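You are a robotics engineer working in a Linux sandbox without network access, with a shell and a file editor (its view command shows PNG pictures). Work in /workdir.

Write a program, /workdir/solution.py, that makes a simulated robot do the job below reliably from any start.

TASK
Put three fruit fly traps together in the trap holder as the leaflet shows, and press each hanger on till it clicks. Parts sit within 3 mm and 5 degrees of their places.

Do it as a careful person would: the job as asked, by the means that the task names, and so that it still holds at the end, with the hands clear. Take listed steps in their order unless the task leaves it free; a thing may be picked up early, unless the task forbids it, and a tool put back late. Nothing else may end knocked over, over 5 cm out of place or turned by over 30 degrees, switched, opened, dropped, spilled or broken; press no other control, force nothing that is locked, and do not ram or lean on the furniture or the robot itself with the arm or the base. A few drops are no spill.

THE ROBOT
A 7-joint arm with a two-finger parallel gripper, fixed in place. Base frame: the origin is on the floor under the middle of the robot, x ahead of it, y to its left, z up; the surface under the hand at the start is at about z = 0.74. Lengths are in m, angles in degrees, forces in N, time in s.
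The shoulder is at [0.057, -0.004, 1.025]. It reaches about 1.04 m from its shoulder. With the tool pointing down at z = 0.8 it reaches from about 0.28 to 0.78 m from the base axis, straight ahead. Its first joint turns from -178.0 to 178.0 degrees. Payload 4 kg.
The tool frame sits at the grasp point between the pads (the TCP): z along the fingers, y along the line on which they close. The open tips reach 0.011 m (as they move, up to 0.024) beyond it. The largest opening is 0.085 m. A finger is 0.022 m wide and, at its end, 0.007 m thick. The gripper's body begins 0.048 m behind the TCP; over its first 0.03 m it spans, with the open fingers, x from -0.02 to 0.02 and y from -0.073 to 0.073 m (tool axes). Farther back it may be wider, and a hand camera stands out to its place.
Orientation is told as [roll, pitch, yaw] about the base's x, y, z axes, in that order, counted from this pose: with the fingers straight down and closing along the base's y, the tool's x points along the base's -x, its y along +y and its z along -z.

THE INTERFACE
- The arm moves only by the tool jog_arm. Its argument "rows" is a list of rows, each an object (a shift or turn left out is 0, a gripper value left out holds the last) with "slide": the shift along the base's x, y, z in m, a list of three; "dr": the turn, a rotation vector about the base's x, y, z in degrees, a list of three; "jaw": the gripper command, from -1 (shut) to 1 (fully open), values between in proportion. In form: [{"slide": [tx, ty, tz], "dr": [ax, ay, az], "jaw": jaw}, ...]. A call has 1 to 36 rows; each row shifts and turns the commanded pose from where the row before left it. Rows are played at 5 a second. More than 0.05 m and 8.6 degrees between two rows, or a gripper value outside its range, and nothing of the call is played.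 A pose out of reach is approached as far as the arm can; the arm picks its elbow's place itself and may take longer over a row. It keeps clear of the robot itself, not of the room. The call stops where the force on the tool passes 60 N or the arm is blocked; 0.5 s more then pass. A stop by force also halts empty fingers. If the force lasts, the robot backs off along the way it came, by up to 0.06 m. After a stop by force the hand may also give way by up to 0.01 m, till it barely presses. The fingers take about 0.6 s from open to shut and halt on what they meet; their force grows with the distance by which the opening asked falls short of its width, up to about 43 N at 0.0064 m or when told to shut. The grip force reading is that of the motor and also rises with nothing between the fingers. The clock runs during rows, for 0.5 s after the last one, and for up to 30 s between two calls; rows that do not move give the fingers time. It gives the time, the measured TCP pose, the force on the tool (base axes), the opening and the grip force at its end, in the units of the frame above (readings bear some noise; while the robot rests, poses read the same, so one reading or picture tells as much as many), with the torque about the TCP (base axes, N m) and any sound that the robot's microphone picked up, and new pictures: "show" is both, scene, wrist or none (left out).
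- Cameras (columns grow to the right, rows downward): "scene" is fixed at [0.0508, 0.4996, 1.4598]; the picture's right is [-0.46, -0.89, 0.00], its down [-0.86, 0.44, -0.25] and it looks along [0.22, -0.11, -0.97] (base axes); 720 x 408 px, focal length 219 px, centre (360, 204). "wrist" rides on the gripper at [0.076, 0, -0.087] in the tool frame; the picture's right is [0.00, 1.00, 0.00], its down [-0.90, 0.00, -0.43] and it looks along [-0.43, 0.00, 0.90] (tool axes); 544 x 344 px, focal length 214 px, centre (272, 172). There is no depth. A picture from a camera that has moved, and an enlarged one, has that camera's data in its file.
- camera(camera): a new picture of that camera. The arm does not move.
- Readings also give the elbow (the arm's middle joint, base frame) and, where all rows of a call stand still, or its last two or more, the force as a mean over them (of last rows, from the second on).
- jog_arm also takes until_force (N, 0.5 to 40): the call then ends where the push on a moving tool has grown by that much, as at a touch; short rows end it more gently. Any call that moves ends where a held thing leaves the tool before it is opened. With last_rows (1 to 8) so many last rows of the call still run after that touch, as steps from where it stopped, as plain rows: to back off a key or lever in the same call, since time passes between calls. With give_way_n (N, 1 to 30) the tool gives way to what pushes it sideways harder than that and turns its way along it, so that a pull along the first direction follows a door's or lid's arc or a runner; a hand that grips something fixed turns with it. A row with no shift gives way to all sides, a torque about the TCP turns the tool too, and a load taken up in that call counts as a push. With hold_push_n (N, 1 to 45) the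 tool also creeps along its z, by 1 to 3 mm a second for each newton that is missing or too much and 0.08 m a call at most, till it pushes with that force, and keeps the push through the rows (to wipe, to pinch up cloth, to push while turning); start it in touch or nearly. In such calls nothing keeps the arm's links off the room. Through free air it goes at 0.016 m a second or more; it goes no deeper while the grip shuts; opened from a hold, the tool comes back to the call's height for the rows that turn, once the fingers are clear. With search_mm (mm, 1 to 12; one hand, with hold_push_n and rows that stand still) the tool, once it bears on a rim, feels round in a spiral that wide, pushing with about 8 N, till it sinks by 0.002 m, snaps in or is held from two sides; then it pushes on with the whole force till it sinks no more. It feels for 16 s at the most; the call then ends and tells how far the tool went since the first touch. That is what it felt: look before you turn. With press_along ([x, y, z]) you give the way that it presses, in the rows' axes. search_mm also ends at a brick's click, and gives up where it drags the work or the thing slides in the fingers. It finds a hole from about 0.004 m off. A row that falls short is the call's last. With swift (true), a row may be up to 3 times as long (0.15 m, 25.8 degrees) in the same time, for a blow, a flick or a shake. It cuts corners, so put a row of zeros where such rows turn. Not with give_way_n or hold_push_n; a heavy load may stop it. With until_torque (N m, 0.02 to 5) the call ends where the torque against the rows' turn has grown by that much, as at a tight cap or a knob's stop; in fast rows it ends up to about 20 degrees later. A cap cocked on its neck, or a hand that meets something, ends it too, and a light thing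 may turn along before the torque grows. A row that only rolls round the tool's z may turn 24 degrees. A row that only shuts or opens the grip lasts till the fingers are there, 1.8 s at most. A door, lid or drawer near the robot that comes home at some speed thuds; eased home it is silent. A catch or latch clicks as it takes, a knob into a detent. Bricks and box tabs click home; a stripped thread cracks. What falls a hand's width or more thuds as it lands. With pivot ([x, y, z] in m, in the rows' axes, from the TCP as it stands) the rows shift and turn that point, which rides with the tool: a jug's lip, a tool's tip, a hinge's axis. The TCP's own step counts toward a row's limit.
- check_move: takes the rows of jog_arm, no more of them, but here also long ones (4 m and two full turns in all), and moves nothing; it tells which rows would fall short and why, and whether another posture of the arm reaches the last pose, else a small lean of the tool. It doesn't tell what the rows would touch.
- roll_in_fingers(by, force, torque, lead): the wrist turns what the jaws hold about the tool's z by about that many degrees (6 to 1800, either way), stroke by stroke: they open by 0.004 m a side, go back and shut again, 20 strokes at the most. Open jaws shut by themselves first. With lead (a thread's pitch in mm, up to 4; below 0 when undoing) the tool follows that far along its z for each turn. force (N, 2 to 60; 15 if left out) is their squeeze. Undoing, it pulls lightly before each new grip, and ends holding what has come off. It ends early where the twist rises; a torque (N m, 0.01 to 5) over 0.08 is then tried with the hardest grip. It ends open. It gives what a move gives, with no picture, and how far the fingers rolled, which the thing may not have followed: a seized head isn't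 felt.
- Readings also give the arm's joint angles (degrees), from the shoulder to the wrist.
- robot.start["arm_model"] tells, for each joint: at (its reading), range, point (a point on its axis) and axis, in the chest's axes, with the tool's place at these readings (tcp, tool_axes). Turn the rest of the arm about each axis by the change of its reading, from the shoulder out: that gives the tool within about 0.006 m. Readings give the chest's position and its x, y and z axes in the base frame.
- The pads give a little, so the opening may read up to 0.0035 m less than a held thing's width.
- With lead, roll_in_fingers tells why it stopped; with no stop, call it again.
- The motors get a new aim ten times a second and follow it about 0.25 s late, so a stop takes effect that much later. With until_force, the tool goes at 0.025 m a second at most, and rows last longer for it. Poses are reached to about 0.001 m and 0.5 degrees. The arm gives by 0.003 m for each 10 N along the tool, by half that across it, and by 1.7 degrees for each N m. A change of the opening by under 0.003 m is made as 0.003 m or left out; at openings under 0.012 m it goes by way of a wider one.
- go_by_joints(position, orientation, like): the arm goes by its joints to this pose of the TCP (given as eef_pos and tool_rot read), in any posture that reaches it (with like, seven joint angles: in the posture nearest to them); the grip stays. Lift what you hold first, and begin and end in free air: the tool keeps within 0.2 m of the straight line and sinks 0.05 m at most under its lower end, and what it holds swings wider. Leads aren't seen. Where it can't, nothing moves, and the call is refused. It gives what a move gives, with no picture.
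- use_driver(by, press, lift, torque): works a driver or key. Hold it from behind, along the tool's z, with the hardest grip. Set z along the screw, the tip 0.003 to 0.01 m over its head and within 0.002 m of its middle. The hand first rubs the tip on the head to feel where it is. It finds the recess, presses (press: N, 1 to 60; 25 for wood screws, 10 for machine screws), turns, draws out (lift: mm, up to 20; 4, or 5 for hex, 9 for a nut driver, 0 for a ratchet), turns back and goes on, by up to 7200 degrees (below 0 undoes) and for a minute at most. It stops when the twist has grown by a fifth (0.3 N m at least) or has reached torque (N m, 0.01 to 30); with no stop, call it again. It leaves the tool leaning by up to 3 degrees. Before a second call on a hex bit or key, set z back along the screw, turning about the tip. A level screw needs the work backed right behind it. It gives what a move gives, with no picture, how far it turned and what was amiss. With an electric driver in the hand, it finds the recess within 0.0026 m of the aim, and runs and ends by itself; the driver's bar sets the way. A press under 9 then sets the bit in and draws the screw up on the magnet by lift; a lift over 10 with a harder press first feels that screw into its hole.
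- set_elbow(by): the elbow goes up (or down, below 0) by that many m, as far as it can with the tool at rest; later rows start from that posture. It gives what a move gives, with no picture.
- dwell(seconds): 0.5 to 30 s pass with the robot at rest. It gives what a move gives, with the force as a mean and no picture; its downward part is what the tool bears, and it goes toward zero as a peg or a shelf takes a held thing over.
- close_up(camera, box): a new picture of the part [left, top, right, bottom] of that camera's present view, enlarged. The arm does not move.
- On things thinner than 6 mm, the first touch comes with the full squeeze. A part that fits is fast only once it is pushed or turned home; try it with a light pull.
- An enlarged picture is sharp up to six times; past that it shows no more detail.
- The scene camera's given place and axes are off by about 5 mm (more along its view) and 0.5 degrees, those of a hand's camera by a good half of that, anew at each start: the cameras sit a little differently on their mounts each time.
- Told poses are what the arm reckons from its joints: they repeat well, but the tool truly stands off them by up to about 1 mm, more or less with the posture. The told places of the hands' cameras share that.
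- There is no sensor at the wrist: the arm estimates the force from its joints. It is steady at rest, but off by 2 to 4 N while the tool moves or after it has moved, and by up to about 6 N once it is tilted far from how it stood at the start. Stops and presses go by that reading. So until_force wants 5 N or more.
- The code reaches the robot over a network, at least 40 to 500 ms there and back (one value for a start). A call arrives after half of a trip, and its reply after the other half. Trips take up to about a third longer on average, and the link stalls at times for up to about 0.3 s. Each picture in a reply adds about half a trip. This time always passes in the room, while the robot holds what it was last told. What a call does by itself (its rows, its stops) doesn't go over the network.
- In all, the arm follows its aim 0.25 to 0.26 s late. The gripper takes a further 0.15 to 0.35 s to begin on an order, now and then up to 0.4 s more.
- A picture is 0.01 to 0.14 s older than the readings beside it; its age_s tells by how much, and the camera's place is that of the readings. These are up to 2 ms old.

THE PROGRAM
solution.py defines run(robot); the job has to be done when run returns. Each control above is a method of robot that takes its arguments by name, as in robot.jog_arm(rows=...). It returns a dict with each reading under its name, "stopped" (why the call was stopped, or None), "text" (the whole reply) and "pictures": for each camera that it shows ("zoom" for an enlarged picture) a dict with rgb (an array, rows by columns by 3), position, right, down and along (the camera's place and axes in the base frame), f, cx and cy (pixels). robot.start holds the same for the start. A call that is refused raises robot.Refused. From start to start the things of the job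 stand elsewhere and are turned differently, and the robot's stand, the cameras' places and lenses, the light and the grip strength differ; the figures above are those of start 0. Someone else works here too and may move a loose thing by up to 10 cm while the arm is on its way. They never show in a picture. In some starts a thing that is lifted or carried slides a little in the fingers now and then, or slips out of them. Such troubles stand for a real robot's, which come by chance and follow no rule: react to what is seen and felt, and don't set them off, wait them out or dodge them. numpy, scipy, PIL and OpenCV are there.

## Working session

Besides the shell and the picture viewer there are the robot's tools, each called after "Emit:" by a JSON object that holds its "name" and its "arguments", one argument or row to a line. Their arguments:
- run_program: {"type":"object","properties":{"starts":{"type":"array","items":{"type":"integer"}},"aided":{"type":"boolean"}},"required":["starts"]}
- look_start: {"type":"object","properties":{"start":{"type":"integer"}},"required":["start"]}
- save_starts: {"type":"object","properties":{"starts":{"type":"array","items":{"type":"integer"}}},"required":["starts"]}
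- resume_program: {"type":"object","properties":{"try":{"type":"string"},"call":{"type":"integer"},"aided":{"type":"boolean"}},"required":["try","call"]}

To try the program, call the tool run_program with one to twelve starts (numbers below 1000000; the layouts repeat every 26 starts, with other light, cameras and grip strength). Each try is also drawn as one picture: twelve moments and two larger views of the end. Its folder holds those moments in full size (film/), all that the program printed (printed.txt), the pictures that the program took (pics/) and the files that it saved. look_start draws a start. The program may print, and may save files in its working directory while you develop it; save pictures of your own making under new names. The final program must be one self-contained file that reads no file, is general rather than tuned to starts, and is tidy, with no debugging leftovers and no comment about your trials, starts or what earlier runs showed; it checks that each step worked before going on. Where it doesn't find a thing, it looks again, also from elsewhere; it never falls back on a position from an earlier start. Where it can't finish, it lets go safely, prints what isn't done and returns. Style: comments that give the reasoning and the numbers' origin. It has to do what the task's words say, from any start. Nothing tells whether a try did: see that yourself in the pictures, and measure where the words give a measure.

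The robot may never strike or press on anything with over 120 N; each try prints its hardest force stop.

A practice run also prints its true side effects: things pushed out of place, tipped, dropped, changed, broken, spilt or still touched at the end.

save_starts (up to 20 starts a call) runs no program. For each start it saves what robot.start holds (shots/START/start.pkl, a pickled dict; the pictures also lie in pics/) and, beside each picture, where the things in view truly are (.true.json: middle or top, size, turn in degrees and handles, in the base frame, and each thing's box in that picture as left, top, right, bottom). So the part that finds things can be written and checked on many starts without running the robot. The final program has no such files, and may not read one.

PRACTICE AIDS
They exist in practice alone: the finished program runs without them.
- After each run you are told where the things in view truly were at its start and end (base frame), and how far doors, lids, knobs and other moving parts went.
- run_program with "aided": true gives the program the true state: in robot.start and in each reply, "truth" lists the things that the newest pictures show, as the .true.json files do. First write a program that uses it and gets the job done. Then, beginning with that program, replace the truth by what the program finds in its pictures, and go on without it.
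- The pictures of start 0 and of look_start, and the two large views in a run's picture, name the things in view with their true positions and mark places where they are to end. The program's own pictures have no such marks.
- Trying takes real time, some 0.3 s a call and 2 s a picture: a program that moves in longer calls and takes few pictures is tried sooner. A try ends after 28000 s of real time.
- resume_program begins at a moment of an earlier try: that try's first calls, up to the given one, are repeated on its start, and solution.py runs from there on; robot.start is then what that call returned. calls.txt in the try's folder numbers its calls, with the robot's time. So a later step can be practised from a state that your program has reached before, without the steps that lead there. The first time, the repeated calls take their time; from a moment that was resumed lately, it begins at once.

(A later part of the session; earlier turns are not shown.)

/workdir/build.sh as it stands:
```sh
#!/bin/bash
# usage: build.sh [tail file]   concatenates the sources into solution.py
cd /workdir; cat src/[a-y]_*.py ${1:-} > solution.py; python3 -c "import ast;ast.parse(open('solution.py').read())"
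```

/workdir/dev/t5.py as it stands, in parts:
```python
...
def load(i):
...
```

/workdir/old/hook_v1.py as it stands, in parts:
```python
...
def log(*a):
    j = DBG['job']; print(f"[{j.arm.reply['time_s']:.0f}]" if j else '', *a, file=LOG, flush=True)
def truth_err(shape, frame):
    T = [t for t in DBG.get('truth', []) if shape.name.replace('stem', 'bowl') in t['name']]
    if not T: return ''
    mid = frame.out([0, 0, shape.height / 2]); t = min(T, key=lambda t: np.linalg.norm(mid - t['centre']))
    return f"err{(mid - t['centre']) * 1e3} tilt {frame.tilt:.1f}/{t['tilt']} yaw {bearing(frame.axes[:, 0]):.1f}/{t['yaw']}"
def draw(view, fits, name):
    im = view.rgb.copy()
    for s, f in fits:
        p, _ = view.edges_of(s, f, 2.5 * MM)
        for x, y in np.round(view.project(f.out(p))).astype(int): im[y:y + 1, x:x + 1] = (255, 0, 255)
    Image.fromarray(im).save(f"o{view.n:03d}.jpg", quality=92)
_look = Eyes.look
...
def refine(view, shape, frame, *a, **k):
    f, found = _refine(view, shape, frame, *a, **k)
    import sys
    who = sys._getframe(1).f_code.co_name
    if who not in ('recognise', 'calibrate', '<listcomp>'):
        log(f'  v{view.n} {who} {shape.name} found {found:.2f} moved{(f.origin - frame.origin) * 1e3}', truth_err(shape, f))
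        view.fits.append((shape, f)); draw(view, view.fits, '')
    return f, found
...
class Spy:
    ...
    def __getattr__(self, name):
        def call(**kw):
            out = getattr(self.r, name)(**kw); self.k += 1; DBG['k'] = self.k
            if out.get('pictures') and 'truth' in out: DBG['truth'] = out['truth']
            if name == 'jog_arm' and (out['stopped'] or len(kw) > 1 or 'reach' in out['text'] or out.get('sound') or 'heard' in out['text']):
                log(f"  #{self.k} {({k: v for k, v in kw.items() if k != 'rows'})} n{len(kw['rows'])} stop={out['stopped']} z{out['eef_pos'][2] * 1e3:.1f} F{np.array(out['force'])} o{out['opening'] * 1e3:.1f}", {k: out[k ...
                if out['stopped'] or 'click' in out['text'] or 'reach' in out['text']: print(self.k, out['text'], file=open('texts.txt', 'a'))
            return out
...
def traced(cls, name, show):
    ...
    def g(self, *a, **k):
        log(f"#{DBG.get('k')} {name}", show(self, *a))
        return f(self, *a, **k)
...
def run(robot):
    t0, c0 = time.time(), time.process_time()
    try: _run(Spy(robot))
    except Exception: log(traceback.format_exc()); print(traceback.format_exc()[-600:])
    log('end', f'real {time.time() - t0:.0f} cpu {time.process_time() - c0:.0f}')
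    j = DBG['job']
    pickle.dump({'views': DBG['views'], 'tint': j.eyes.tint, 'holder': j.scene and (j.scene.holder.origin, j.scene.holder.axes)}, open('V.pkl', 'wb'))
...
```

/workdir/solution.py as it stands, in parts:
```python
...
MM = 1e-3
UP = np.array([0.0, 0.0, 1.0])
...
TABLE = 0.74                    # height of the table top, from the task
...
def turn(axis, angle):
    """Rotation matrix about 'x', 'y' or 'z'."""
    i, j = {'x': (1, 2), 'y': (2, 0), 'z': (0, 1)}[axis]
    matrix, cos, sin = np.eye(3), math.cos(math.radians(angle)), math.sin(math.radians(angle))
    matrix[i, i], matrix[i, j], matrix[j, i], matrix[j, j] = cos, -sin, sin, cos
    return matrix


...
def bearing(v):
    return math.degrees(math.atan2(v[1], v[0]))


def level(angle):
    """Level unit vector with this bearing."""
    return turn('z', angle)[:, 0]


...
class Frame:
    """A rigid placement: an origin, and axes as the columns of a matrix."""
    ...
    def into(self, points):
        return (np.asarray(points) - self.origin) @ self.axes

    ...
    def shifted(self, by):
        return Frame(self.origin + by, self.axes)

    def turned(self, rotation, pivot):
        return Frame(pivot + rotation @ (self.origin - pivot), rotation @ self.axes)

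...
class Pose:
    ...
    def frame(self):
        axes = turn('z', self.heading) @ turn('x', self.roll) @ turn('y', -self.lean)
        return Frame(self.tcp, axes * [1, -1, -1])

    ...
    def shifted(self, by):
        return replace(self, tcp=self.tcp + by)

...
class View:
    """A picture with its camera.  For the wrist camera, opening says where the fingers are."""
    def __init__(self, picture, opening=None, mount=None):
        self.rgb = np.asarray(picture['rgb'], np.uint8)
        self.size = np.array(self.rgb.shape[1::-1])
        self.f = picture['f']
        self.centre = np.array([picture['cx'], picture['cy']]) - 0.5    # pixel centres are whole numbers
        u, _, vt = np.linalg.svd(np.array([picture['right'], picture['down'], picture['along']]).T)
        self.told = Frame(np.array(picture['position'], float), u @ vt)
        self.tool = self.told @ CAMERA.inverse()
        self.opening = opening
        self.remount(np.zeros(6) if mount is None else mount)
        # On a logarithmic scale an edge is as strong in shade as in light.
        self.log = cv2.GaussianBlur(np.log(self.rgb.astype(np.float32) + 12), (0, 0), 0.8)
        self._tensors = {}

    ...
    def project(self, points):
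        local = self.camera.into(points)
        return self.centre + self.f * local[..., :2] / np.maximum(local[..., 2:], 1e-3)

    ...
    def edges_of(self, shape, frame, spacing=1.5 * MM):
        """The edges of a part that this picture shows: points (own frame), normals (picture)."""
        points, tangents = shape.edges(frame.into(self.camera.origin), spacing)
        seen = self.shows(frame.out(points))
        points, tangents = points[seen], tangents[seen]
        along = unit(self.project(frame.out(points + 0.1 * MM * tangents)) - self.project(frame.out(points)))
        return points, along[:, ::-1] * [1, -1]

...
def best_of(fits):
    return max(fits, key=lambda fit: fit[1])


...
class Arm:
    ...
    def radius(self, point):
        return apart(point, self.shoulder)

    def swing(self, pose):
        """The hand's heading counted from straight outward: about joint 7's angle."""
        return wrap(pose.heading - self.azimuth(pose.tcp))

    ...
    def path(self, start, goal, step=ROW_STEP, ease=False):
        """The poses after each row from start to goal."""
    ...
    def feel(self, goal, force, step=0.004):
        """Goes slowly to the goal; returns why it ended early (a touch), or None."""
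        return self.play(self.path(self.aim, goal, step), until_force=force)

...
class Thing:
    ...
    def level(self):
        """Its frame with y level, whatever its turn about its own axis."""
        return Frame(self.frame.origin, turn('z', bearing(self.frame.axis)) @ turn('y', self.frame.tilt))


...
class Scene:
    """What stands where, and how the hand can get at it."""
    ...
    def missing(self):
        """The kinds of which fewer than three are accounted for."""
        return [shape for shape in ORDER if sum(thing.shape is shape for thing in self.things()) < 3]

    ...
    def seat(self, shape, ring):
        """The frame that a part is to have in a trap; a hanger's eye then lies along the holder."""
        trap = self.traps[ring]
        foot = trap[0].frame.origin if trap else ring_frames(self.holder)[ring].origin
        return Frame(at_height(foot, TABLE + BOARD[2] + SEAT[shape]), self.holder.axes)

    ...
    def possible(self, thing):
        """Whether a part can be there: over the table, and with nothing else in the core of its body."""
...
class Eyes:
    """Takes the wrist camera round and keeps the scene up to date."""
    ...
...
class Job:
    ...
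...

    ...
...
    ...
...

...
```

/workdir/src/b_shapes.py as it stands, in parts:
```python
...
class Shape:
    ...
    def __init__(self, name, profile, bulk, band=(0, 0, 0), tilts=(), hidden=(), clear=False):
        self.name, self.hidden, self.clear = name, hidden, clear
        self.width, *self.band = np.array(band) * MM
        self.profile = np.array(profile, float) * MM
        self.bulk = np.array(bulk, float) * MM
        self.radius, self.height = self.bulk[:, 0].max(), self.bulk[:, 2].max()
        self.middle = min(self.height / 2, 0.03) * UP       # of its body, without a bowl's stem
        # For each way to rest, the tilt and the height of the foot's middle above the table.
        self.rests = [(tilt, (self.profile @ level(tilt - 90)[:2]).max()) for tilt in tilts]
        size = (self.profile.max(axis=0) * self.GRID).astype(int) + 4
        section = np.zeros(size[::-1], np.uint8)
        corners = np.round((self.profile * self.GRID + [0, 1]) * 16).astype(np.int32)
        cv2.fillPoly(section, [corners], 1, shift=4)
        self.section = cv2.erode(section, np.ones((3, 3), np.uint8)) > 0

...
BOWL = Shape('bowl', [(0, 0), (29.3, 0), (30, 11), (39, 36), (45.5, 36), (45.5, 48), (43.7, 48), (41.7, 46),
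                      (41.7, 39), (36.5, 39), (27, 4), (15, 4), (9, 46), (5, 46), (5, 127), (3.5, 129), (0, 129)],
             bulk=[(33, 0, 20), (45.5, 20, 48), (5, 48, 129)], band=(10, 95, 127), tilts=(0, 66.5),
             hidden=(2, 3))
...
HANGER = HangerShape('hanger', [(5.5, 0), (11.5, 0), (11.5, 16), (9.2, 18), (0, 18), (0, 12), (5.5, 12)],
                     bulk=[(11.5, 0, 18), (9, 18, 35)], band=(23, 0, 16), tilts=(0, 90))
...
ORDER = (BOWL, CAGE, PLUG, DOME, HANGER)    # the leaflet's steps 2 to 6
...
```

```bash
        """Close looks at a place from above it and from 12 cm to its sides and its front."""
        arm = self.arm
        radius, views = np.clip(arm.radius(place), 0.4, 0.6), []
        for nearer, aside, swing in ((0, -0.05, -90), (0.15, 0, 0), (0.05, 0, 0), (0, 0.05, 90)):
            pose = arm.polar(max(radius - nearer, 0.33), arm.azimuth(place) + math.degrees(aside / radius), self.LOW, swing)
            if nearer > 0.1:
                pose = replace(pose, lean=25)       # or the place would lie beyond the picture's top
            views.append(self.look_from(pose, at_height(place, TABLE + 0.045), 0.055 + shape.height / 2.4))
        return views

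    def sweep(self, azimuths, radius=0.52):
        """Wide views from high above, begun at the nearer end."""
        arm = self.arm
        if abs(azimuths[-1] - arm.azimuth(arm.aim.tcp)) < abs(azimuths[0] - arm.azimuth(arm.aim.tcp)):
            azimuths = azimuths[::-1]
        swing = math.copysign(90, arm.swing(arm.aim))
        return [self.look_from(arm.polar(radius, azimuth, self.HIGH, swing)) for azimuth in azimuths]

    def sweep_table(self, holder, shift=0, radius=0.52):
        """Six views 22 degrees apart cover the table, 0.6 m to either side of the holder."""
        return self.sweep(self.arm.azimuth(holder.origin) + shift + np.arange(-55, 56, 22), radius)

    def holder_guesses(self):
        """Where the start's pictures show the holder, and then a sweep round the robot."""
        pictures = self.robot.start['pictures']
        yield find_holder(View(pictures['scene']))
        yield find_holder(View(pictures['wrist'], self.arm.opening))
        for azimuth in (0, 35, 70, -35, -70):
            yield find_holder(self.sweep([azimuth])[0])

    def explore(self):
        """Finds the holder, the camera's mount, the table, the leaflet and the parts."""
        arm = self.arm
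        for guess in self.holder_guesses():
            if guess is None:
                continue
            wide, close = self.sweep_table(guess), []
            side = math.copysign(1, arm.swing(arm.aim))
            for along, swing, z in ((-0.1, 120, 0.93), (0.1, 40, 0.98), (-0.1, -40, 0.98), (0.1, -120, 0.93)):
                over = guess.out([along, 0, 0])
                pose = arm.polar(min(arm.radius(over), 0.62), arm.azimuth(over), z, side * swing)
                close.append(self.look_from(pose, guess.out([0.62 * along, 0, 0.02]), 0.09))
            mount, holder, found = calibrate(close, guess)
            if found > 0.6:
                break
        else:
            raise Failure('the holder was not found')
        self.mount = mount
        for view in wide:
            view.remount(mount)
        self.tint = table_tint(wide, holder)
        self.scene = Scene(arm, holder, find_leaflet(wide, self.tint, holder), find_table(wide, self.tint, holder))
        self.take_stock(wide, untouched=True)
        if self.scene.missing():
            self.survey()

    def survey(self):
        """Looks the table over anew; while a part is missing, also from other places."""
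        for shift, radius in ((0, 0.52), (11, 0.42), (-8, 0.62)):
            views = self.sweep_table(self.scene.holder, shift, radius)
            self.take_stock(views)
            for shape in self.scene.missing():
                self.hunt(shape, views)
            if not self.scene.missing():
                break

    def colours(self, views, shape):
        """For each view, what looks like this kind of part and is none of those that are known."""
        colours = [evidence(view, shape, self.tint) for view in views]
        for (view, colour), thing in itertools.product(zip(views, colours), self.scene.things()):
            if thing.shape is shape:
                colour[cv2.dilate(view.silhouette(shape, thing.frame).astype(np.uint8), np.ones((3, 3))) > 0] = 0
        return colours

    def take_stock(self, views, untouched=False):
        """Lists the parts that rest on the table, tall ones first.

        A part that may have fallen can lie anyhow, so each one in a new place gets a close look.
        """
        scene = self.scene
        before, scene.loose = scene.loose, []
        doubtful = []
        for shape in (BOWL, DOME, CAGE, PLUG, HANGER):
            unsure = []
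            colours = [evidence(view, shape, self.tint) for view in views]
            for place in likely_places(views, colours, shape, scene.holder, lambda at: scene.vacant(at, shape)):
                if shape not in scene.missing():
                    break
                view = max(views, key=lambda v: v.shows(place + 0.02 * np.r_[np.eye(3), -np.eye(3)]).mean()
                           + 0.3 * abs(unit(place - v.camera.origin)[2]))
                known = [old for old in before if old.shape is shape and apart(old.middle, place) < 0.015]
                # Parts are laid out upright, and hangers on their side.
                tilt = known[0].frame.tilt if known else 90 if shape is HANGER else 0
                thing, quality = self.identify(view, shape, place, tilt)
                unmoved = known and known[0].resting and apart(known[0].middle, thing.middle) < 4 * MM
                if (unmoved and quality > self.FOUND) or (untouched and quality > self.SURE_AFAR[shape]):
                    self.enlist(thing)
                else:
                    unsure.append((quality, place))
            doubtful += [(shape, place) for _, place in sorted(unsure, key=lambda pair: -pair[0])[:5]]
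        for shape, place in doubtful:
            if shape in scene.missing() and scene.vacant(place, shape):
                thing, quality = self.identify(self.inspect(shape, place), shape, place, 0, any_way=True)
                if quality > self.SURE[shape]:
                    self.enlist(thing)

    def hunt(self, shape, views):
        """Looks for a part that has fallen into its seat, or lies on or against something."""
        scene = self.scene
        for ring in range(3):
            if scene.due(ring) is shape and shape in scene.missing():
                self.admit(self.inspect(shape, scene.seat(shape, ring).out(shape.middle)), shape, ring)
        places = likely_places(views, self.colours(views, shape), shape, scene.holder, scene.on_table)[:3]
        if shape in self.last_seen:
            places.insert(0 if shape.clear else 1, self.last_seen[shape])
        for place in places:
            if shape in scene.missing():
                close = self.circle(shape, place)
                fits = [fit for fit in locate(close, self.colours(close, shape), shape, place)
                        if fit[1] > self.FOUND and scene.possible(Thing(shape, fit[0]))]
                if fits:
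                    scene.loose.append(Thing(shape, best_of(fits)[0]))

    def enlist(self, thing):
        if self.scene.possible(thing):
            self.scene.loose.append(thing)

    def identify(self, view, shape, place, tilt, any_way=False):
        """Fits a part that rests near a place at about this tilt, or in any way; returns it and the quality."""
        colour = evidence(view, shape, self.tint)
        rests = sorted(shape.rests, key=lambda rest: abs(rest[0] - tilt))[:None if any_way else 1]
        frame, quality = best_of([recognise(view, colour, shape, place, rest) for rest in rests])
        return Thing(shape, frame), quality

    def confirm(self, thing):
        """Measures a loose part anew from where the hand is; false if it is no longer there."""
        shape = thing.shape
        view = self.close_look(shape, thing.middle)
        if thing.resting:
            seen, quality = self.identify(view, shape, thing.middle, thing.frame.tilt, any_way=True)
        else:
            fit = refine([view], shape, thing.frame, np.eye(3), (1.5, 1.5, 0.5, 1, 1, 1))
            frame, quality = judge([view], [evidence(view, shape, self.tint)], shape, *fit)
            seen = Thing(shape, frame)
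        as_expected = apart(seen.middle, thing.middle) < 4 * MM and abs(seen.frame.tilt - thing.frame.tilt) < 5
        thing.frame = seen.frame
        return quality > (self.FOUND - 0.06 if as_expected else self.SURE[shape])

    def admit(self, view, shape, ring):
        """Counts a part to a trap if the view shows it in its seat there."""
        seat = self.scene.seat(shape, ring)
        # A bowl has 4 mm of play in its ring; the other parts are on the stem, but may have stuck higher up.
        frames = [seat.turned(turn('z', spin), seat.origin) for spin in spins(shape, 15)]
        frame = search([view], shape, frames, lattice(FLAT, (4 if shape is BOWL else 1) * MM, MM), MM)[0]
        freedom = (2, 2, 0.5) if shape is BOWL else (1, 1, 1.5)
        frame, found = refine([view], shape, frame, np.eye(3), freedom + (0, 0, 8 if shape is HANGER else 0))
        seated = found > self.SEATED[shape] and np.abs(frame.origin - seat.origin).max() < 4.5 * MM
        if seated:
            self.scene.traps[ring].append(Thing(shape, Frame(at_height(frame.origin, seat.origin[2]), frame.axes)))
        return seated
E
cat > src/h_job.py <<'E'


# ---------------------------------------------------------------- the job

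class Job:
    TOUCH = 7.0                 # N; the force reading wanders by up to 4 N while the arm moves
    SQUEEZE = 7 * MM            # asking this much under a part's width gives the full grip
    PRESS = 35.0                # N; push fits take up to 30 N
    # The task allows 3 mm and 5 degrees, and the camera measures to about 1 mm and 1.5 degrees.
    OFF_CENTRE, OFF_LINE = 2 * MM, 3.0

    def __init__(self, robot):
        self.arm = Arm(robot)
        self.eyes = Eyes(robot, self.arm)
        self.held = None        # a Thing whose frame is in the hand's axes
        self.plan = None        # the plan by which it was taken
        self.upset = False      # a mishap has happened since the last look round
        self.clicked = set()    # the rings whose hangers have clicked

    @property
    def scene(self):
        return self.eyes.scene

    def do(self):
        self.persist(self.eyes.explore)
        for shape in ORDER if self.scene else ():
            self.persist(self.make_room, shape)
            for ring in range(3):
                self.persist(self.add, shape, ring)
                self.persist(self.secure, ring)
        with contextlib.suppress(Mishap):
            self.free_hand()
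            self.eyes.travel(self.arm.polar(0.45, self.arm.azimuth(self.arm.aim.tcp), Eyes.HIGH, 0))
        self.report()

    def persist(self, step, *arguments):
        """Does a step; after a mishap it frees the hand, looks round and tries anew."""
        for _ in range(8):
            try:
                if self.upset and self.scene:
                    self.free_hand()
                    self.eyes.survey()
                self.upset = False
                return step(*arguments)
            except Mishap as mishap:
                print(f'Looking again, since {mishap}.')
                self.upset = True
            except Failure as failure:
                print(f'Leaving a step undone, since {failure}.')
                return

    def report(self):
        faults = []
        for ring in range(3):
            lacking = ORDER[len(self.scene.traps[ring]) if self.scene else 0:]
            fault = 'it lacks its ' + ', '.join(shape.name for shape in lacking) if lacking else self.fault(ring)
            if fault:
                faults.append(f'Trap {ring + 1} is not done: {fault}.')
        print('\n'.join(faults) or 'All three traps are together, and each hanger has clicked.')

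    def fault(self, ring):
        """What is wrong with a trap that has all its parts, or None."""
        holder, hanger = self.scene.holder, self.scene.traps[ring][-1].frame
        if ring not in self.clicked:
            return 'its hanger has not clicked'
        if apart(hanger.origin, ring_frames(holder)[ring].origin) > self.OFF_CENTRE:
            return 'it stands off the middle of its ring'
        if abs(wrap(bearing(hanger.axes[:, 0]) - bearing(holder.axes[:, 0]), 180)) > self.OFF_LINE:
            return "its hanger's eye does not lie along the holder"
        return None

    # -------- choosing

    def plan_seat(self, thing, ring):
        """A plan that takes a part straight into a trap, or None."""
        scene, shape = self.scene, thing.shape
        if not thing.upright:
            return None
        if shape is HANGER:     # held with its eye edge on to the camera, which shows the eye's angle best
            taking = leaving = (0, 180)
        else:                   # the camera faces the stem, or looks along the holder, as the part comes up to it
            taking = ALL_ROUND
            leaving = tuple(spin for spin in ALL_ROUND if shape is BOWL or scene.side(thing.middle) * level(spin)[1] < 0.01)
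        trap = tuple(scene.traps[ring])
        target = Site(scene.seat(shape, ring).shifted(SLIDE.get(shape, 0) * UP), leaving, trap)
        return scene.plan(shape, Site(thing.frame, taking), [target], scene.cloud((thing,) + trap))

    def plan_stand(self, thing, spots, cloud):
        return self.scene.plan(thing.shape, Site(thing.level), [Site(Frame(spot, np.eye(3))) for spot in spots], cloud)

    def plan_table(self, thing):
        """A plan that puts a part on a free spot: upright, or else lying so that it can be stood up from there."""
        scene, shape = self.scene, thing.shape
        spots, cloud = scene.free_spots(thing), scene.cloud([thing])
        plan = self.plan_stand(thing, spots, cloud)
        if plan or thing.upright:
            return plan
        later = scene.cloud([thing], ORDER)
        for spot in spots:
            lying = [resting_frame(shape, spot, shape.rests[1], heading) for heading in range(0, 360, 45)]
            chances = [(self.plan_stand(Thing(shape, frame), [spot], later), frame) for frame in lying]
            chances = sorted((chance for chance in chances if chance[0]), key=lambda chance: chance[0].cost)
            plan = scene.plan(shape, Site(thing.level), [Site(frame) for _, frame in chances[:3]], cloud)
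            if plan:
                return plan
        return None

    @staticmethod
    def handiest(things, planner):
        """The part for which the planner has the best plan, or None."""
        plans = [(planner(thing), thing) for thing in things]
        plans = [(round(plan.target.frame.tilt), plan.cost, k) for k, (plan, _) in enumerate(plans) if plan]
        return things[min(plans)[2]] if plans else None

    def make_room(self, next_shape):
        """Moves the parts of later steps that the hand could no longer get at once the traps have grown."""
        scene = self.scene
        for stage in range(ORDER.index(next_shape) + 2, len(ORDER) + 1):
            built = ORDER[:stage]
            for thing in [thing for thing in scene.loose if thing.shape is built[-1]]:
                gone = [other for other in scene.loose if other.shape in built]
                if scene.ease(thing, scene.cloud(gone, built)) > 1.6 and self.plan_table(thing):
                    self.shift(thing)

    def add(self, shape, ring):
        """Puts the handiest part of a kind into a trap, after standing it up or clearing the way if need be."""
        scene, to_seat = self.scene, functools.partial(self.plan_seat, ring=ring)
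        for _ in range(8):
            if scene.due(ring) is not shape:
                return
            things = [thing for thing in scene.loose if thing.shape is shape]
            if not things:
                raise Failure(f'no further {shape.name} was found')
            things = [thing for thing in things if scene.blocks(thing, ring)] or things
            if thing := self.handiest(things, to_seat):
                self.take(thing, to_seat)
                return self.fit(ring)
            neighbours = [other for other in scene.loose
                          if other not in things and any(apart(other.middle, t.middle) < 0.13 for t in things)]
            thing = self.handiest(things, self.plan_table) or self.handiest(neighbours, self.plan_table)
            if not thing:
                raise Failure(f'the hand cannot get at a {shape.name}')
            self.shift(thing)
        raise Failure(f'no {shape.name} would stand ready')

    # -------- handling

    def shift(self, thing):
        self.take(thing, self.plan_table)
        self.set_down(self.plan.leave, self.plan.target.frame)

    @contextlib.contextmanager
    def attempt(self, pose):
        """If a move to or from this pose goes wrong, later plans prefer other ways."""
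        try:
            yield
        except Mishap:
            self.scene.shunned.append(pose)
            raise

    def take(self, thing, planner):
        """Picks a part up by the planner's plan, after a look from just behind the grip."""
        arm, shape = self.arm, thing.shape
        arm.set_jaws(shape.width + PLAY)
        for looks in range(4):
            plan = planner(thing)
            if plan is None:
                raise Mishap(f'the hand cannot get at the {shape.name} as it lies')
            ready = plan.take.backed(BACK)
            if looks and np.linalg.norm(ready.tcp - arm.aim.tcp) < 0.012 and abs(wrap(ready.heading - arm.aim.heading)) < 20:
                break
            with self.attempt(plan.take):
                self.eyes.travel(ready)
            if not self.eyes.confirm(thing):
                self.scene.loose.remove(thing)
                self.eyes.last_seen[shape] = thing.middle
                raise Mishap(f'the {shape.name} is no longer where it was')
        self.scene.loose.remove(thing)
        self.grip(thing, plan)
        arm.move(plan.take.shifted(0.025 * UP), step=0.01)

    def grip(self, thing, plan):
        """Closes the jaws on a part, from just behind the grip."""
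        arm, shape, ready = self.arm, thing.shape, plan.take.backed(BACK)
        self.eyes.last_seen[shape] = thing.middle
        with self.attempt(plan.take):
            arm.move(ready)
            if arm.feel(plan.take, self.TOUCH):
                arm.move(ready)
                raise Mishap(f'the hand met something on its way to the {shape.name}')
            arm.set_jaws(shape.width - self.SQUEEZE)
            if not -5 * MM < arm.opening - shape.width < 2 * MM:    # the pads give by up to 3.5 mm
                arm.set_jaws(shape.width + PLAY)
                arm.move(ready)
                raise Mishap(f'the jaws did not close on the {shape.name} as they should')
        in_hand = arm.pose.frame.inverse() @ thing.frame
        # The closing jaws have centred the part between them.
        off_centre = in_hand.out(plan.hold.height * UP)[1]
        self.held, self.plan = Thing(shape, in_hand.shifted([0, -off_centre, 0])), plan

    def holding(self):
        """Empty jaws close to the opening asked, 7 mm under the part's width."""
        return self.held is not None and self.arm.opening > self.held.shape.width - 5 * MM

    def check_grip(self):
        if not self.holding():
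            raise Mishap(f'the {self.held.shape.name} slipped from the fingers')

    def gauge(self):
        """Measures how the held part sits in the hand."""
        self.check_grip()
        shape = self.held.shape
        view = self.eyes.close_look(shape, self.arm.pose.frame.out(self.held.middle))
        hand = view.tool
        expected = hand @ self.held.frame
        # Between flat pads it can slide along them and turn about the line on which they close.
        slid = [expected.turned(rotvec(math.radians(angle) * hand.axes[:, 1]), hand.origin) for angle in range(-30, 31, 5)]
        slid = search([view], shape, slid, lattice(hand.axes.T[::2], 0.015, 1.5 * MM), 1.5 * MM)[0]
        freedom = 2, 0.5, 2, 0.7, 2, 6 if shape is HANGER else 0
        stayed, moved = (refine([view], shape, frame, hand.axes, freedom) for frame in (expected, slid))
        frame, found = moved if moved[1] > stayed[1] + 0.08 else stayed
        if found < 0.3:
            raise Mishap(f'the {shape.name} does not sit in the hand as it should')
        self.held.frame = hand.inverse() @ frame

    def placing(self, target, align=False):
        """The hand's pose that brings the held part to a frame, with the least turning.

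        align: a hanger's eye is also turned into the frame's xz plane.
        """
        part = self.arm.pose.frame @ self.held.frame
        axes = Rotation.align_vectors(target.axis, part.axis)[0].as_matrix() @ part.axes
        if align:
            axes = turn('z', wrap(bearing(target.axes[:, 0]) - bearing(axes[:, 0]), 180)) @ axes
        return Pose.of(Frame(target.origin, axes) @ self.held.frame.inverse())

    def let_go(self, away):
        shape, self.held = self.held.shape, None
        self.arm.set_jaws(shape.width + PLAY)
        self.arm.move(away, step=0.02)

    def set_down(self, pose, target):
        """Puts the held part on the table at a frame, where the hand will have about this pose."""
        arm, shape = self.arm, self.held.shape
        self.eyes.travel(pose.shifted(0.04 * UP), self.held)
        self.gauge()
        down = self.placing(target)
        down = down.shifted(max(0.0, MM - hand_height(down.frame, shape.width)) * UP)
        arm.move(down.shifted(0.015 * UP))
        if arm.feel(down, self.TOUCH, 0.003) and arm.pose.tcp[2] > down.tcp[2] + 4 * MM:
            self.scene.shunned.append(pose)
            raise Mishap(f'the {shape.name} did not get down to the table')
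        self.scene.loose.append(Thing(shape, target.turned(np.eye(3), target.origin)))
        self.let_go(arm.aim.backed(BACK))

    def free_hand(self):
        """Puts a part that is still held back where it came from, or else down where the hand is."""
        arm = self.arm
        if self.holding():
            with contextlib.suppress(Mishap):
                self.set_down(self.plan.take, self.plan.source.frame)
        if self.held:
            part = Thing(self.held.shape, arm.pose.frame @ self.held.frame)
            self.eyes.last_seen[part.shape] = part.middle
            if self.holding():
                gap = min(part.points[:, 2].min() - TABLE, hand_height(arm.pose.frame, arm.opening) - MM)
                arm.feel(arm.aim.shifted(-gap * UP), self.TOUCH)
                self.let_go(arm.aim.shifted(0.04 * UP))
            self.held = None

    # -------- building

    def hovers(self, ready):
        """Poses from which to measure the held part, before it goes to the pose ready over its seat.

        Beside the holder a part that slips falls clear of the open trap.  Close to the
        stem the two are measured better against each other, which serves for further tries.
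        """
        shape, scene = self.held.shape, self.scene
        if shape is BOWL:
            return [ready] * 3
        outward = scene.side(self.plan.source.frame.origin) * scene.holder.axes[:, 1]
        beside = ready.shifted((BOARD[1] + shape.radius + MARGIN + 2 * MM) * outward)
        close = ready.shifted(-(shape.radius + 8 * MM) * level(ready.heading))
        return [beside] * int(self.arm.strain(beside) < 0.9) + [close] * 3

    def fit(self, ring):
        """Lowers the held part into its ring, or threads it onto the stem."""
        arm, shape, seat = self.arm, self.held.shape, self.plan.target.frame
        entry = (TABLE + RING.height if shape is BOWL else TABLE + BOARD[2] + BOWL.height) - seat.origin[2]
        clear = (entry + MARGIN + 2 * MM) * UP
        hovers = self.hovers(self.plan.leave.shifted(clear))
        for hover in hovers:
            self.eyes.travel(hover, self.held)
            self.gauge()
            if shape is not BOWL:
                bowl = self.scene.traps[ring][0].frame
                view = self.eyes.look(bowl.out((BOWL.height - 0.01) * UP), 0.03)
                stem, found = refine([view], STEM, bowl, np.eye(3), (1.5, 1.5, 0.3, 0, 0, 0))
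                if found < 0.45 and hover is not hovers[-1]:
                    continue
                seat = Frame(at_height(stem.origin, seat.origin[2]), seat.axes)
            down = self.placing(seat, align=shape is HANGER)
            arm.move(down.shifted(clear), down.shifted((entry + 4 * MM) * UP))
            self.check_grip()
            if self.lower(down.shifted(3 * MM * UP) if shape is HANGER else down):
                break
            self.check_grip()
            arm.move(down.shifted(clear))
        else:
            raise Mishap(f'the {shape.name} would not go down to its seat')
        if shape is HANGER:
            self.press(ring)
        self.leave_trap(ring)

    def lower(self, down):
        """Feels the way down to a pose, the first 12 mm at half speed; false if something held it up."""
        arm = self.arm
        entered = down.shifted(max(0.0, arm.aim.tcp[2] - down.tcp[2] - 0.012) * UP)
        stopped = arm.feel(entered, self.TOUCH, 0.002) or arm.feel(down, self.TOUCH)
        return not stopped or arm.pose.tcp[2] < down.tcp[2] + 3 * MM

    def press(self, ring):
        """Pushes the held hanger down till it clicks.  The arm is springy: a step adds about 3 N."""
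        arm, clicks = self.arm, self.arm.clicks
        for _ in range(20):
            if arm.clicks > clicks or arm.push > self.PRESS or not self.holding():
                break
            if arm.play([arm.aim.shifted(-2 * MM * UP)] * 2):
                break
        arm.play(arm.path(arm.aim, arm.pose, 0.005) + [arm.pose] * 2)     # takes the push off before the jaws open
        if arm.clicks > clicks:
            self.clicked.add(ring)

    def leave_trap(self, ring):
        """Lets go, rises till the tips are 2 cm above a finished trap, and checks the part's seat."""
        arm, shape = self.arm, self.held.shape
        self.eyes.last_seen[shape] = middle = self.scene.seat(shape, ring).out(shape.middle)
        top = TABLE + BOARD[2] + SEAT[HANGER] + HANGER.height
        self.let_go(arm.aim.shifted((top + 0.02 + tip_reach(shape.width) - arm.aim.tcp[2]) * UP))
        if not self.eyes.admit(self.eyes.close_look(shape, middle), shape, ring):
            raise Mishap(f'the {shape.name} does not sit as it should')

    def secure(self, ring):
        """If a trap has all its parts and a fault, grips its hanger where it sits and mends that."""
        arm, scene, trap = self.arm, self.scene, self.scene.traps[ring]
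        for _ in range(3):
            if scene.due(ring) or not self.fault(ring):
                return
            site = Site(trap[-1].frame, (0, 180), tuple(trap[:-1]))
            plan = scene.plan(HANGER, site, [site], scene.cloud(trap))
            if plan is None:
                raise Failure('the hand cannot get at a hanger on its trap')
            arm.set_jaws(HANGER.width + PLAY)
            self.eyes.travel(plan.take.backed(BACK))
            self.grip(trap.pop(), plan)
            self.gauge()
            foot = arm.pose.frame.out(self.held.frame.origin)
            if ring in self.clicked:    # the whole trap hangs on it, and is lifted 1 mm to be moved
                down = self.placing(Frame(at_height(ring_frames(scene.holder)[ring].origin, foot[2]), scene.holder.axes), True)
                arm.move(arm.aim.shifted(MM * UP), down.shifted(MM * UP), down)
            else:
                arm.move(self.placing(Frame(foot, scene.holder.axes), True))
                self.press(ring)
            self.leave_trap(ring)


def run(robot):
    Job(robot).do()
E
python3 - <<'E'
P='/workdir/src/f_plan.py'
s=open(P).read()
s=s.replace('''    def cloud(self, without''','''    def side(self, point):
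        """1 for a point behind the holder, -1 for one in front of it or beyond its ends."""
        along, back, _ = self.holder.into(point)
        return 1 if back > BOARD[1] and abs(along) < BOARD[0] + 0.08 else -1

    def blocks(self, thing, ring):
        """Whether a loose part reaches over a trap's place."""
        offsets = ring_frames(self.holder)[ring].into(thing.points)
        return np.hypot(offsets[:, 0], offsets[:, 1]).min() < BOWL.radius

    def cloud(self, without''',1)
open(P,'w').write(s)
P='/workdir/src/h_job.py'
s=open(P).read()
s=s.replace("self.scene.loose.append(Thing(shape, target.turned(np.eye(3), target.origin)))","self.scene.loose.append(Thing(shape, down.frame @ self.held.frame))")
open(P,'w').write(s)
E
./build.sh && python3 -c "
from solution import *
for s in ORDER: print(s.name,len(s.surface),[(t,round(h*1e3,1)) for t,h in s.rests],len(holds(s)),holds(s)[0].pitch,holds(s)[0].height,holds(s)[0].cost)"
```

```text
bowl 700 [(0, np.float64(0.0)), (66.5, np.float64(27.4))] 371 0 0.10450000000000001 0.0
cage 165 [(0, np.float64(0.0)), (90, np.float64(21.0)), (180, np.float64(23.0))] 418 0 0.0005 0.0
plug 108 [(0, np.float64(0.0)), (90, np.float64(16.5))] 436 0 0.0085 0.0
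dome 279 [(0, np.float64(0.0)), (90, np.float64(41.0)), (127, np.float64(58.9))] 146 90 0.07150000000000001 0.22727272727272718
hanger 108 [(0, np.float64(0.0)), (90, np.float64(11.5))] 257 90 0.0055 0.2727272727272727
```

```bash
cd /workdir && python3 - <<'E'
P='/workdir/src/b_shapes.py'
s=open(P).read()
s=s.replace('''        self.middle = min(self.height / 2, 0.03) * UP       # of its body, without a bowl's stem
''','''        radii, lows, highs = self.bulk.T
        self.middle = np.average((lows + highs) / 2, weights=radii ** 2 * (highs - lows)) * UP
''')
open(P,'w').write(s)
E
cat > dev/hook.py <<'E'


# ======== development hooks (never in the final file)
import pickle, time, traceback, sys, io, zlib
from PIL import Image
np.set_printoptions(precision=1, suppress=True, linewidth=200)
LOG = open('log.txt', 'w'); DBG = {'n': 0, 'job': None, 'views': [], 'k': 0, 'inject': None}
P_DROP, P_HARD, P_SKEW = DEV_SETTINGS
def log(*a):
    j = DBG['job']; print(f"[{j.arm.reply['time_s']:.0f}]" if j else '', *a, file=LOG, flush=True)
_print = print
def print(*a, **k):
    if 'file' not in k: log('PRINT', *a)
    else: _print(*a, **k)
def truth_err(shape, frame):
    T = [t for t in DBG.get('truth', []) if shape.name.replace('stem', 'bowl') in t['name']]
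    if not T: return ''
    mid = frame.out([0, 0, shape.height / 2]); t = min(T, key=lambda t: np.linalg.norm(mid - t['centre']))
    return f"err{(mid - t['centre']) * 1e3} tilt {frame.tilt:.1f}/{t['tilt']}" + (f" yaw {bearing(frame.axes[:, 0]):.1f}/{t['yaw']}" if shape is HANGER else '')
def draw(view, fits):
    im = view.rgb.copy()
    for s, f in fits:
        p, _ = view.edges_of(s, f, 2.5 * MM)
        for x, y in np.round(view.project(f.out(p))).astype(int): im[y:y + 1, x:x + 1] = (255, 0, 255)
    Image.fromarray(im).save(f"o{view.n:03d}.jpg", quality=92)
_View = View.__init__
def vinit(self, picture, opening=None, mount=None):
    _View(self, picture, opening, mount); DBG['n'] += 1; self.n = DBG['n']; self.fits = []
    DBG['views'].append(({k: picture[k] for k in ('rgb', 'position', 'right', 'down', 'along', 'f', 'cx', 'cy')}, opening, mount, DBG.get('truth'), self.n))
View.__init__ = vinit
_refine = refine
def refine(views, shape, frame, *a, **k):
    f, found = _refine(views, shape, frame, *a, **k)
    who = sys._getframe(1).f_code.co_name; view = views[0]
    if who in ('admit', 'fit', 'confirm'):
        log(f'  v{view.n} {who} {shape.name} found {found:.2f} moved{(f.origin - frame.origin) * 1e3}', truth_err(shape, f)); draw(view, [(shape, f)])
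    elif who == '<genexpr>': DBG['gauge'] = DBG.get('gauge', [])[-1:] + [(view, found)]
    return f, found
_gauge = Job.gauge
def gauge(self):
    f0 = self.held.frame
    try: _gauge(self)
    finally:
        if DBG.get('gauge') and self.holding():
            view = DBG['gauge'][0][0]; f = self.held.frame; s = self.held.shape
            log(f"  v{view.n} gauge {s.name} found {[round(g[1], 2) for g in DBG['gauge']]} moved{(f.origin - f0.origin) * 1e3} {np.degrees(np.arccos(min(1, f.axis @ f0.axis))):.1f}deg", truth_err(s, view.tool @ f)); draw(view, [(s, view.tool @ f)])
Job.gauge = gauge
_identify = Eyes.identify
def identify(self, view, shape, *a, **k):
    t, q = _identify(self, view, shape, *a, **k); f = t.frame
    if view.f > 230 or q > .3 and DBG.get('verbose'): log(f'  v{view.n} identify {shape.name} q{q:.2f} at{self.scene.holder.into(t.middle)[:2] * 100}', truth_err(shape, f))
    if view.f > 230: draw(view, [(shape, f)])
    return t, q
Eyes.identify = identify
_locate = locate
def locate(views, colours, shape, place):
    t0 = time.process_time(); fits = _locate(views, colours, shape, place); f, q = best_of(fits); sc = DBG['job'].scene
    log(f'  v{views[0].n}-{views[-1].n} LOCATE {shape.name} place{place * 1e3} q{q:.2f} at{sc.holder.into(f.out(shape.middle)) * 100} ok{sc.possible(Thing(shape, f))}', truth_err(shape, f), f'cpu{time.process_time() - t0:.0f}')
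    for v in views: draw(v, [(shape, f)])
    pickle.dump((shape.name, place, [v.n for v in views], dump_scene(sc)), open(f'L{views[0].n:03d}.pkl', 'wb'))
    return fits
def dump_scene(sc):
    F = lambda f: f and (f.origin, f.axes)
    return dict(holder=F(sc.holder), leaflet=F(sc.leaflet), outline=sc.outline, loose=[(t.shape.name, F(t.frame)) for t in sc.loose], traps=[[(t.shape.name, F(t.frame)) for t in tr] for tr in sc.traps])
_survey = Eyes.survey
def survey(self):
    log(f"#{DBG['k']} survey"); _survey(self)
    log(f"#{DBG['k']} surveyed; missing", [s.name for s in self.scene.missing()]); pickle.dump(dump_scene(self.scene), open(f"S{DBG['k']:03d}.pkl", 'wb'))
Eyes.survey = survey
class Spy:
    def __init__(self, robot): self.r = robot; self.start = robot.start; self.Refused = robot.Refused
    def __getattr__(self, name):
        def call(**kw):
            inj, j = DBG['inject'], DBG['job']
            if name == 'jog_arm' and inj and j.held and 'until_force' not in kw:
                who = [f.name for f in traceback.extract_stack()]; n = len(kw['rows'])
                if inj[0] == 'hard' and 'fit' in who and 'travel' not in who: inj = ('rows', int(inj[1] * (n - 3)))
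                if inj[0] == 'rows':
                    if inj[1] < n:
                        rows = [dict(r) for r in kw['rows'][:inj[1] + 4]]; rows[inj[1]]['jaw'] = min(1, j.arm.jaw + 0.45)
                        self.r.jog_arm(rows=rows); out = self.r.jog_arm(rows=[{'jaw': j.arm.jaw}] * 4); DBG['k'] += 2
                        out['stopped'] = 'the held thing left the tool (injected)'; DBG['inject'] = None
                        log(f"  #{DBG['k']} INJECTED DROP at{j.scene.holder.into(out['eef_pos']) * 100}"); return out
                    DBG['inject'] = ('rows', inj[1] - n)
            out = getattr(self.r, name)(**kw); DBG['k'] += 1
            if out.get('pictures') and 'truth' in out: DBG['truth'] = out['truth']
            if name == 'jog_arm' and (out['stopped'] or 'reach' in out['text'] or 'heard' in out):
                log(f"  #{DBG['k']} n{len(kw['rows'])} stop={str(out['stopped'])[:60]} at{j.scene.holder.into(out['eef_pos']) * 100 if j.scene else ''} F{np.array(out['force'])} o{out['opening'] * 1e3:.1f}", out.get('heard', ''))
                if out['stopped'] or 'reach' in out['text']: print(DBG['k'], out['text'][:2500], file=open('texts.txt', 'a'))
            return out
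        return call
def traced(cls, name, show):
    f = getattr(cls, name)
    def g(self, *a, **k):
        log(f"#{DBG.get('k')} {name}", show(self, *a))
        return f(self, *a, **k)
    setattr(cls, name, g)
def pl(j, t, P):
    h = P.hold; r = DBG['rng']; DBG['inject'] = None
    if r.random() < P_DROP and P.source is not P.target: DBG['inject'] = ('hard', r.random()) if r.random() < P_HARD and P.target.frame.origin[2] > TABLE + .011 and P.target.frame.tilt < 1 else ('rows', int(r.integers(5, 35)))
    return f"{h.shape.name} at{j.scene.holder.into(t.middle) * 100} tilt{t.frame.tilt:.0f} c{P.cost:.2f} p{h.pitch} h{h.height * 1e3:.1f} i{h.inset * 1e3:.0f} take(sw{j.arm.swing(P.take):.0f} l{P.take.lean:.0f} r{P.take.roll:.0f}) leave(sw{j.arm.swing(P.leave):.0f} l{P.leave.lean:.0f}) to{j.scene.holder.into(P.target.frame.origin) * 100} tilt{P.target.frame.tilt:.0f}"
traced(Job, 'grip', pl)
traced(Job, 'free_hand', lambda j: f'holding {j.holding()} o{j.arm.opening * 1e3:.1f}')
_route = Scene.route
def route(self, goal, opening, held=None):
    t0 = time.process_time(); way = _route(self, goal, opening, held)
    if held or way is None: log('  route', way and f'z{way[0].tcp[2]:.2f} r{self.arm.radius(self.arm.aim.tcp):.2f}>{self.arm.radius(way[0].tcp):.2f}>{self.arm.radius(way[1].tcp):.2f}>{self.arm.radius(goal.tcp):.2f} z{goal.tcp[2]:.2f}', f'cpu{time.process_time() - t0:.1f}')
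    return way
Scene.route = route
_placing = Job.placing
def placing(self, target, align=False):
    if P_SKEW and sys._getframe(1).f_code.co_name == 'fit' and DBG['rng'].random() < P_SKEW:
        d = level(DBG['rng'].uniform(0, 360)) * (2.8 if self.held.shape is BOWL else 4) * MM * (self.held.shape is not HANGER)
        target = target.turned(turn('z', 15), target.origin).shifted(d); log('  SKEWED', d * 1e3)
    return _placing(self, target, align)
Job.placing = placing
_press = Job.press
def press(self, ring):
    z0 = self.arm.pose.tcp[2]; _press(self, ring); log(f'  pressed: clicked {ring in self.clicked} sank {(z0 - self.arm.pose.tcp[2]) * 1e3:.1f} F{self.arm.push:.1f}')
Job.press = press
_run, _init = run, Job.__init__
def init(self, robot): _init(self, robot); DBG['job'] = self
Job.__init__ = init
def run(robot):
    t0, c0 = time.time(), time.process_time()
    DBG['rng'] = np.random.default_rng(zlib.crc32(robot.start['pictures']['wrist']['rgb'].tobytes()))
    try: _run(Spy(robot))
    except Exception: log(traceback.format_exc()); _print(traceback.format_exc()[-400:])
    log('end', f'real {time.time() - t0:.0f} cpu {time.process_time() - c0:.0f}')
    j = DBG['job']
    pickle.dump({'views': DBG['views'], 'tint': j.eyes.tint, 'scene': j.scene and dump_scene(j.scene)}, open('V.pkl', 'wb'))
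E
cat > devbuild.sh <<'E'
#!/bin/bash
# usage: devbuild.sh p_drop p_hard p_skew
cd /workdir; sed "s/DEV_SETTINGS/${1:-0}, ${2:-0}, ${3:-0}/" dev/hook.py > /tmp/hook.py; ./build.sh /tmp/hook.py
E
chmod +x devbuild.sh; ./build.sh
cat > dev/t7.py <<'E'
# admit(): share of edges with the part in its seat and without it
import sys,pickle,re;sys.path.insert(0,'/workdir')
from solution import *
np.set_printoptions(precision=1,suppress=True)
for run in ('014_start0','014_start6'):
    V=pickle.load(open(f'runs/{run}/V.pkl','rb'));H=Frame(*V['holder'])
    views={v[4]:v for v in V['views']}
    L=[(int(m[1]),m[2]) for m in re.finditer(r'v(\d+) fit (bowl|cage|plug|dome|hanger) found',open(f'runs/{run}/log.txt').read())]
    sc=type('S',(),{})(); sc=Scene(None,H,None,None); E=Eyes.__new__(Eyes);E.scene=sc
    import solution; r0=solution.refine; out=[]
    def rf(*a,**k):
        f,fo=r0(*a,**k); out.append((fo,f)); return f,fo
    solution.refine=rf
    for i,(n,name) in enumerate(L):
        v=View(*views[n][:3]);ring=i%3;s=ORDER[i//3]
        ok=E.admit(v,s,ring);fo,f=out[-1];msg=f'{name} {ok} {fo:.2f} {(f.origin-sc.seat(s,ring).origin)*1e3}'
        if s is not HANGER:
            s2=ORDER[i//3+1];ok=E.admit(v,s2,ring);msg+=f'   absent {s2.name} {ok} {out[-1][0]:.2f}'
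            if ok: sc.traps[ring].pop()
        print(msg)
    solution.refine=r0
E
python3 dev/t7.py; timeout 500 python3 dev/t5.py
```

```text
bowl True 0.72 [0. 0. 0.]   absent cage False 0.44
bowl True 0.70 [0.  0.  0.1]   absent cage False 0.38
bowl True 0.70 [0.  0.  0.2]   absent cage False 0.38
cage True 0.96 [ 0.  -0.3  0.9]   absent plug False 0.58
cage True 0.96 [ 0.8 -0.1  1.1]   absent plug True 0.65
cage True 0.95 [0.6 0.2 0.9]   absent plug True 0.63
plug True 0.87 [ 0.3 -0.3  0.5]   absent dome True 0.50
plug True 0.88 [ 0.2 -0.3  0.4]   absent dome True 0.51
plug True 0.90 [ 0.1 -0.7  0.6]   absent dome False 0.62
dome True 0.69 [ 0.1 -0.5  0.4]   absent hanger False 0.42
dome True 0.69 [0.8 0.7 0.3]   absent hanger False 0.47
dome True 0.69 [ 0.5 -0.3  0.7]   absent hanger False 0.43
hanger True 0.96 [ 0.6 -0.2 -0.1]
hanger True 0.89 [ 1.3  1.9 -0.3]
hanger True 0.98 [ 1.  -0.8 -0.6]
bowl True 0.74 [ 0.   0.  -0.4]   absent cage False 0.24
bowl True 0.75 [ 0.   0.  -0.1]   absent cage False 0.25
bowl True 0.75 [ 0.   0.  -0.1]   absent cage False 0.22
cage True 0.89 [ 0.2 -0.3  0.6]   absent plug False 0.52
cage True 0.92 [0.1 0.2 0.7]   absent plug False 0.50
cage True 0.91 [ 1.  -0.6  0.8]   absent plug False 0.50
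plug True 0.88 [0.4 0.  0. ]   absent dome False 0.45
plug True 0.87 [ 1.3 -0.5  0. ]   absent dome False 0.44
plug True 0.86 [ 0.7 -1.   0.1]   absent dome False 0.45
dome True 0.63 [-0.5 -0.3 -0.2]   absent hanger False 0.33
dome True 0.60 [ 0.7 -0.9 -0.3]   absent hanger False 0.34
dome True 0.62 [ 0.4 -0.4 -0.2]   absent hanger False 0.38
hanger True 0.97 [ 0.8 -0.2 -0.7]
hanger True 0.97 [ 0.7 -0.3 -0.6]
hanger True 0.96 [ 1.7 -0.5 -0.8]
start 0
   bowl [-0.335 -0.151] r0.62 c0.24 p0 h105 i0 k22 (sw46 l0 r-0) (sw55 l0 r-0)
   cage [-0.218 -0.146] r0.55 c0.92 p0 h16 i0 k7 (sw54 l0 r-0) (sw55 l0 r-0)
   cage [0.008 0.122] r0.73 c1.15 p10 h14 i0 k8 (sw31 l10 r-0) (sw48 l10 r-0)
   plug [-0.133 -0.236] r0.43 c0.83 p0 h22 i0 k9 (sw53 l0 r-0) (sw55 l0 r-0)
   plug [-0.156  0.131] r0.78 c1.43 p20 h24 i0 k7 (sw21 l20 r-0) (sw48 l20 r-0)
   dome [ 0.5   -0.163] r0.60 c0.52 p0 h62 i0 k16 (sw52 l0 r-0) (sw55 l0 r-0)
   hanger [ 0.344 -0.156] r0.51 c1.93 p-40 h10 i2 k7 (sw68 l50 r0) (sw53 l-40 r-0)
   hanger [-0.07  -0.205] r0.43 NONE
   hanger [ 0.409 -0.027] r0.66 NONE
  t 17
start 2
   cage [-0.06   0.087] r0.69 c1.59 p10 h16 i0 k7 (sw-18 l10 r-0) (sw52 l10 r-0)
   hanger [0.194 0.017] r0.63 NONE
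   hanger [0.101 0.081] r0.68 NONE
  t 30
start 3
   bowl [-0.386  0.058] r0.85 c1.23 p30 h105 i0 k22 (sw5 l30 r-0) (sw48 l30 r-0)
   hanger [0.053 0.069] r0.71 NONE
   hanger [ 0.072 -0.092] r0.55 NONE
   hanger [0.2   0.029] r0.68 NONE
  t 21
start 5
   hanger [ 0.265 -0.24 ] r0.38 c2.03 p-40 h10 i2 k7 (sw-103 l50 r0) (sw54 l-40 r-0)
   hanger [-0.081 -0.092] r0.47 c2.71 p-40 h10 i2 k7 (sw-28 l50 r0) (sw51 l-40 r-0)
   hanger [ 0.117 -0.087] r0.46 NONE
  t 20
start 6
   cage [ 0.046 -0.22 ] r0.26 c1.09 p-10 h14 i0 k8 (sw48 l-10 r-0) (sw54 l-10 r-0)
   plug [ 0.033 -0.075] r0.40 c1.06 p0 h22 i0 k9 (sw-7 l0 r-0) (sw53 l0 r-0)
   hanger [0.129 0.106] r0.59 NONE
   hanger [ 0.182 -0.146] r0.36 NONE
  t 34
start 8
   hanger [0.066 0.068] r0.62 NONE
   hanger [0.051 0.1  ] r0.65 NONE
   hanger [-0.137 -0.131] r0.48 NONE
  t 17
start 10
   hanger [0.027 0.064] r0.55 NONE
   hanger [ 0.057 -0.177] r0.32 NONE
  t 19
```

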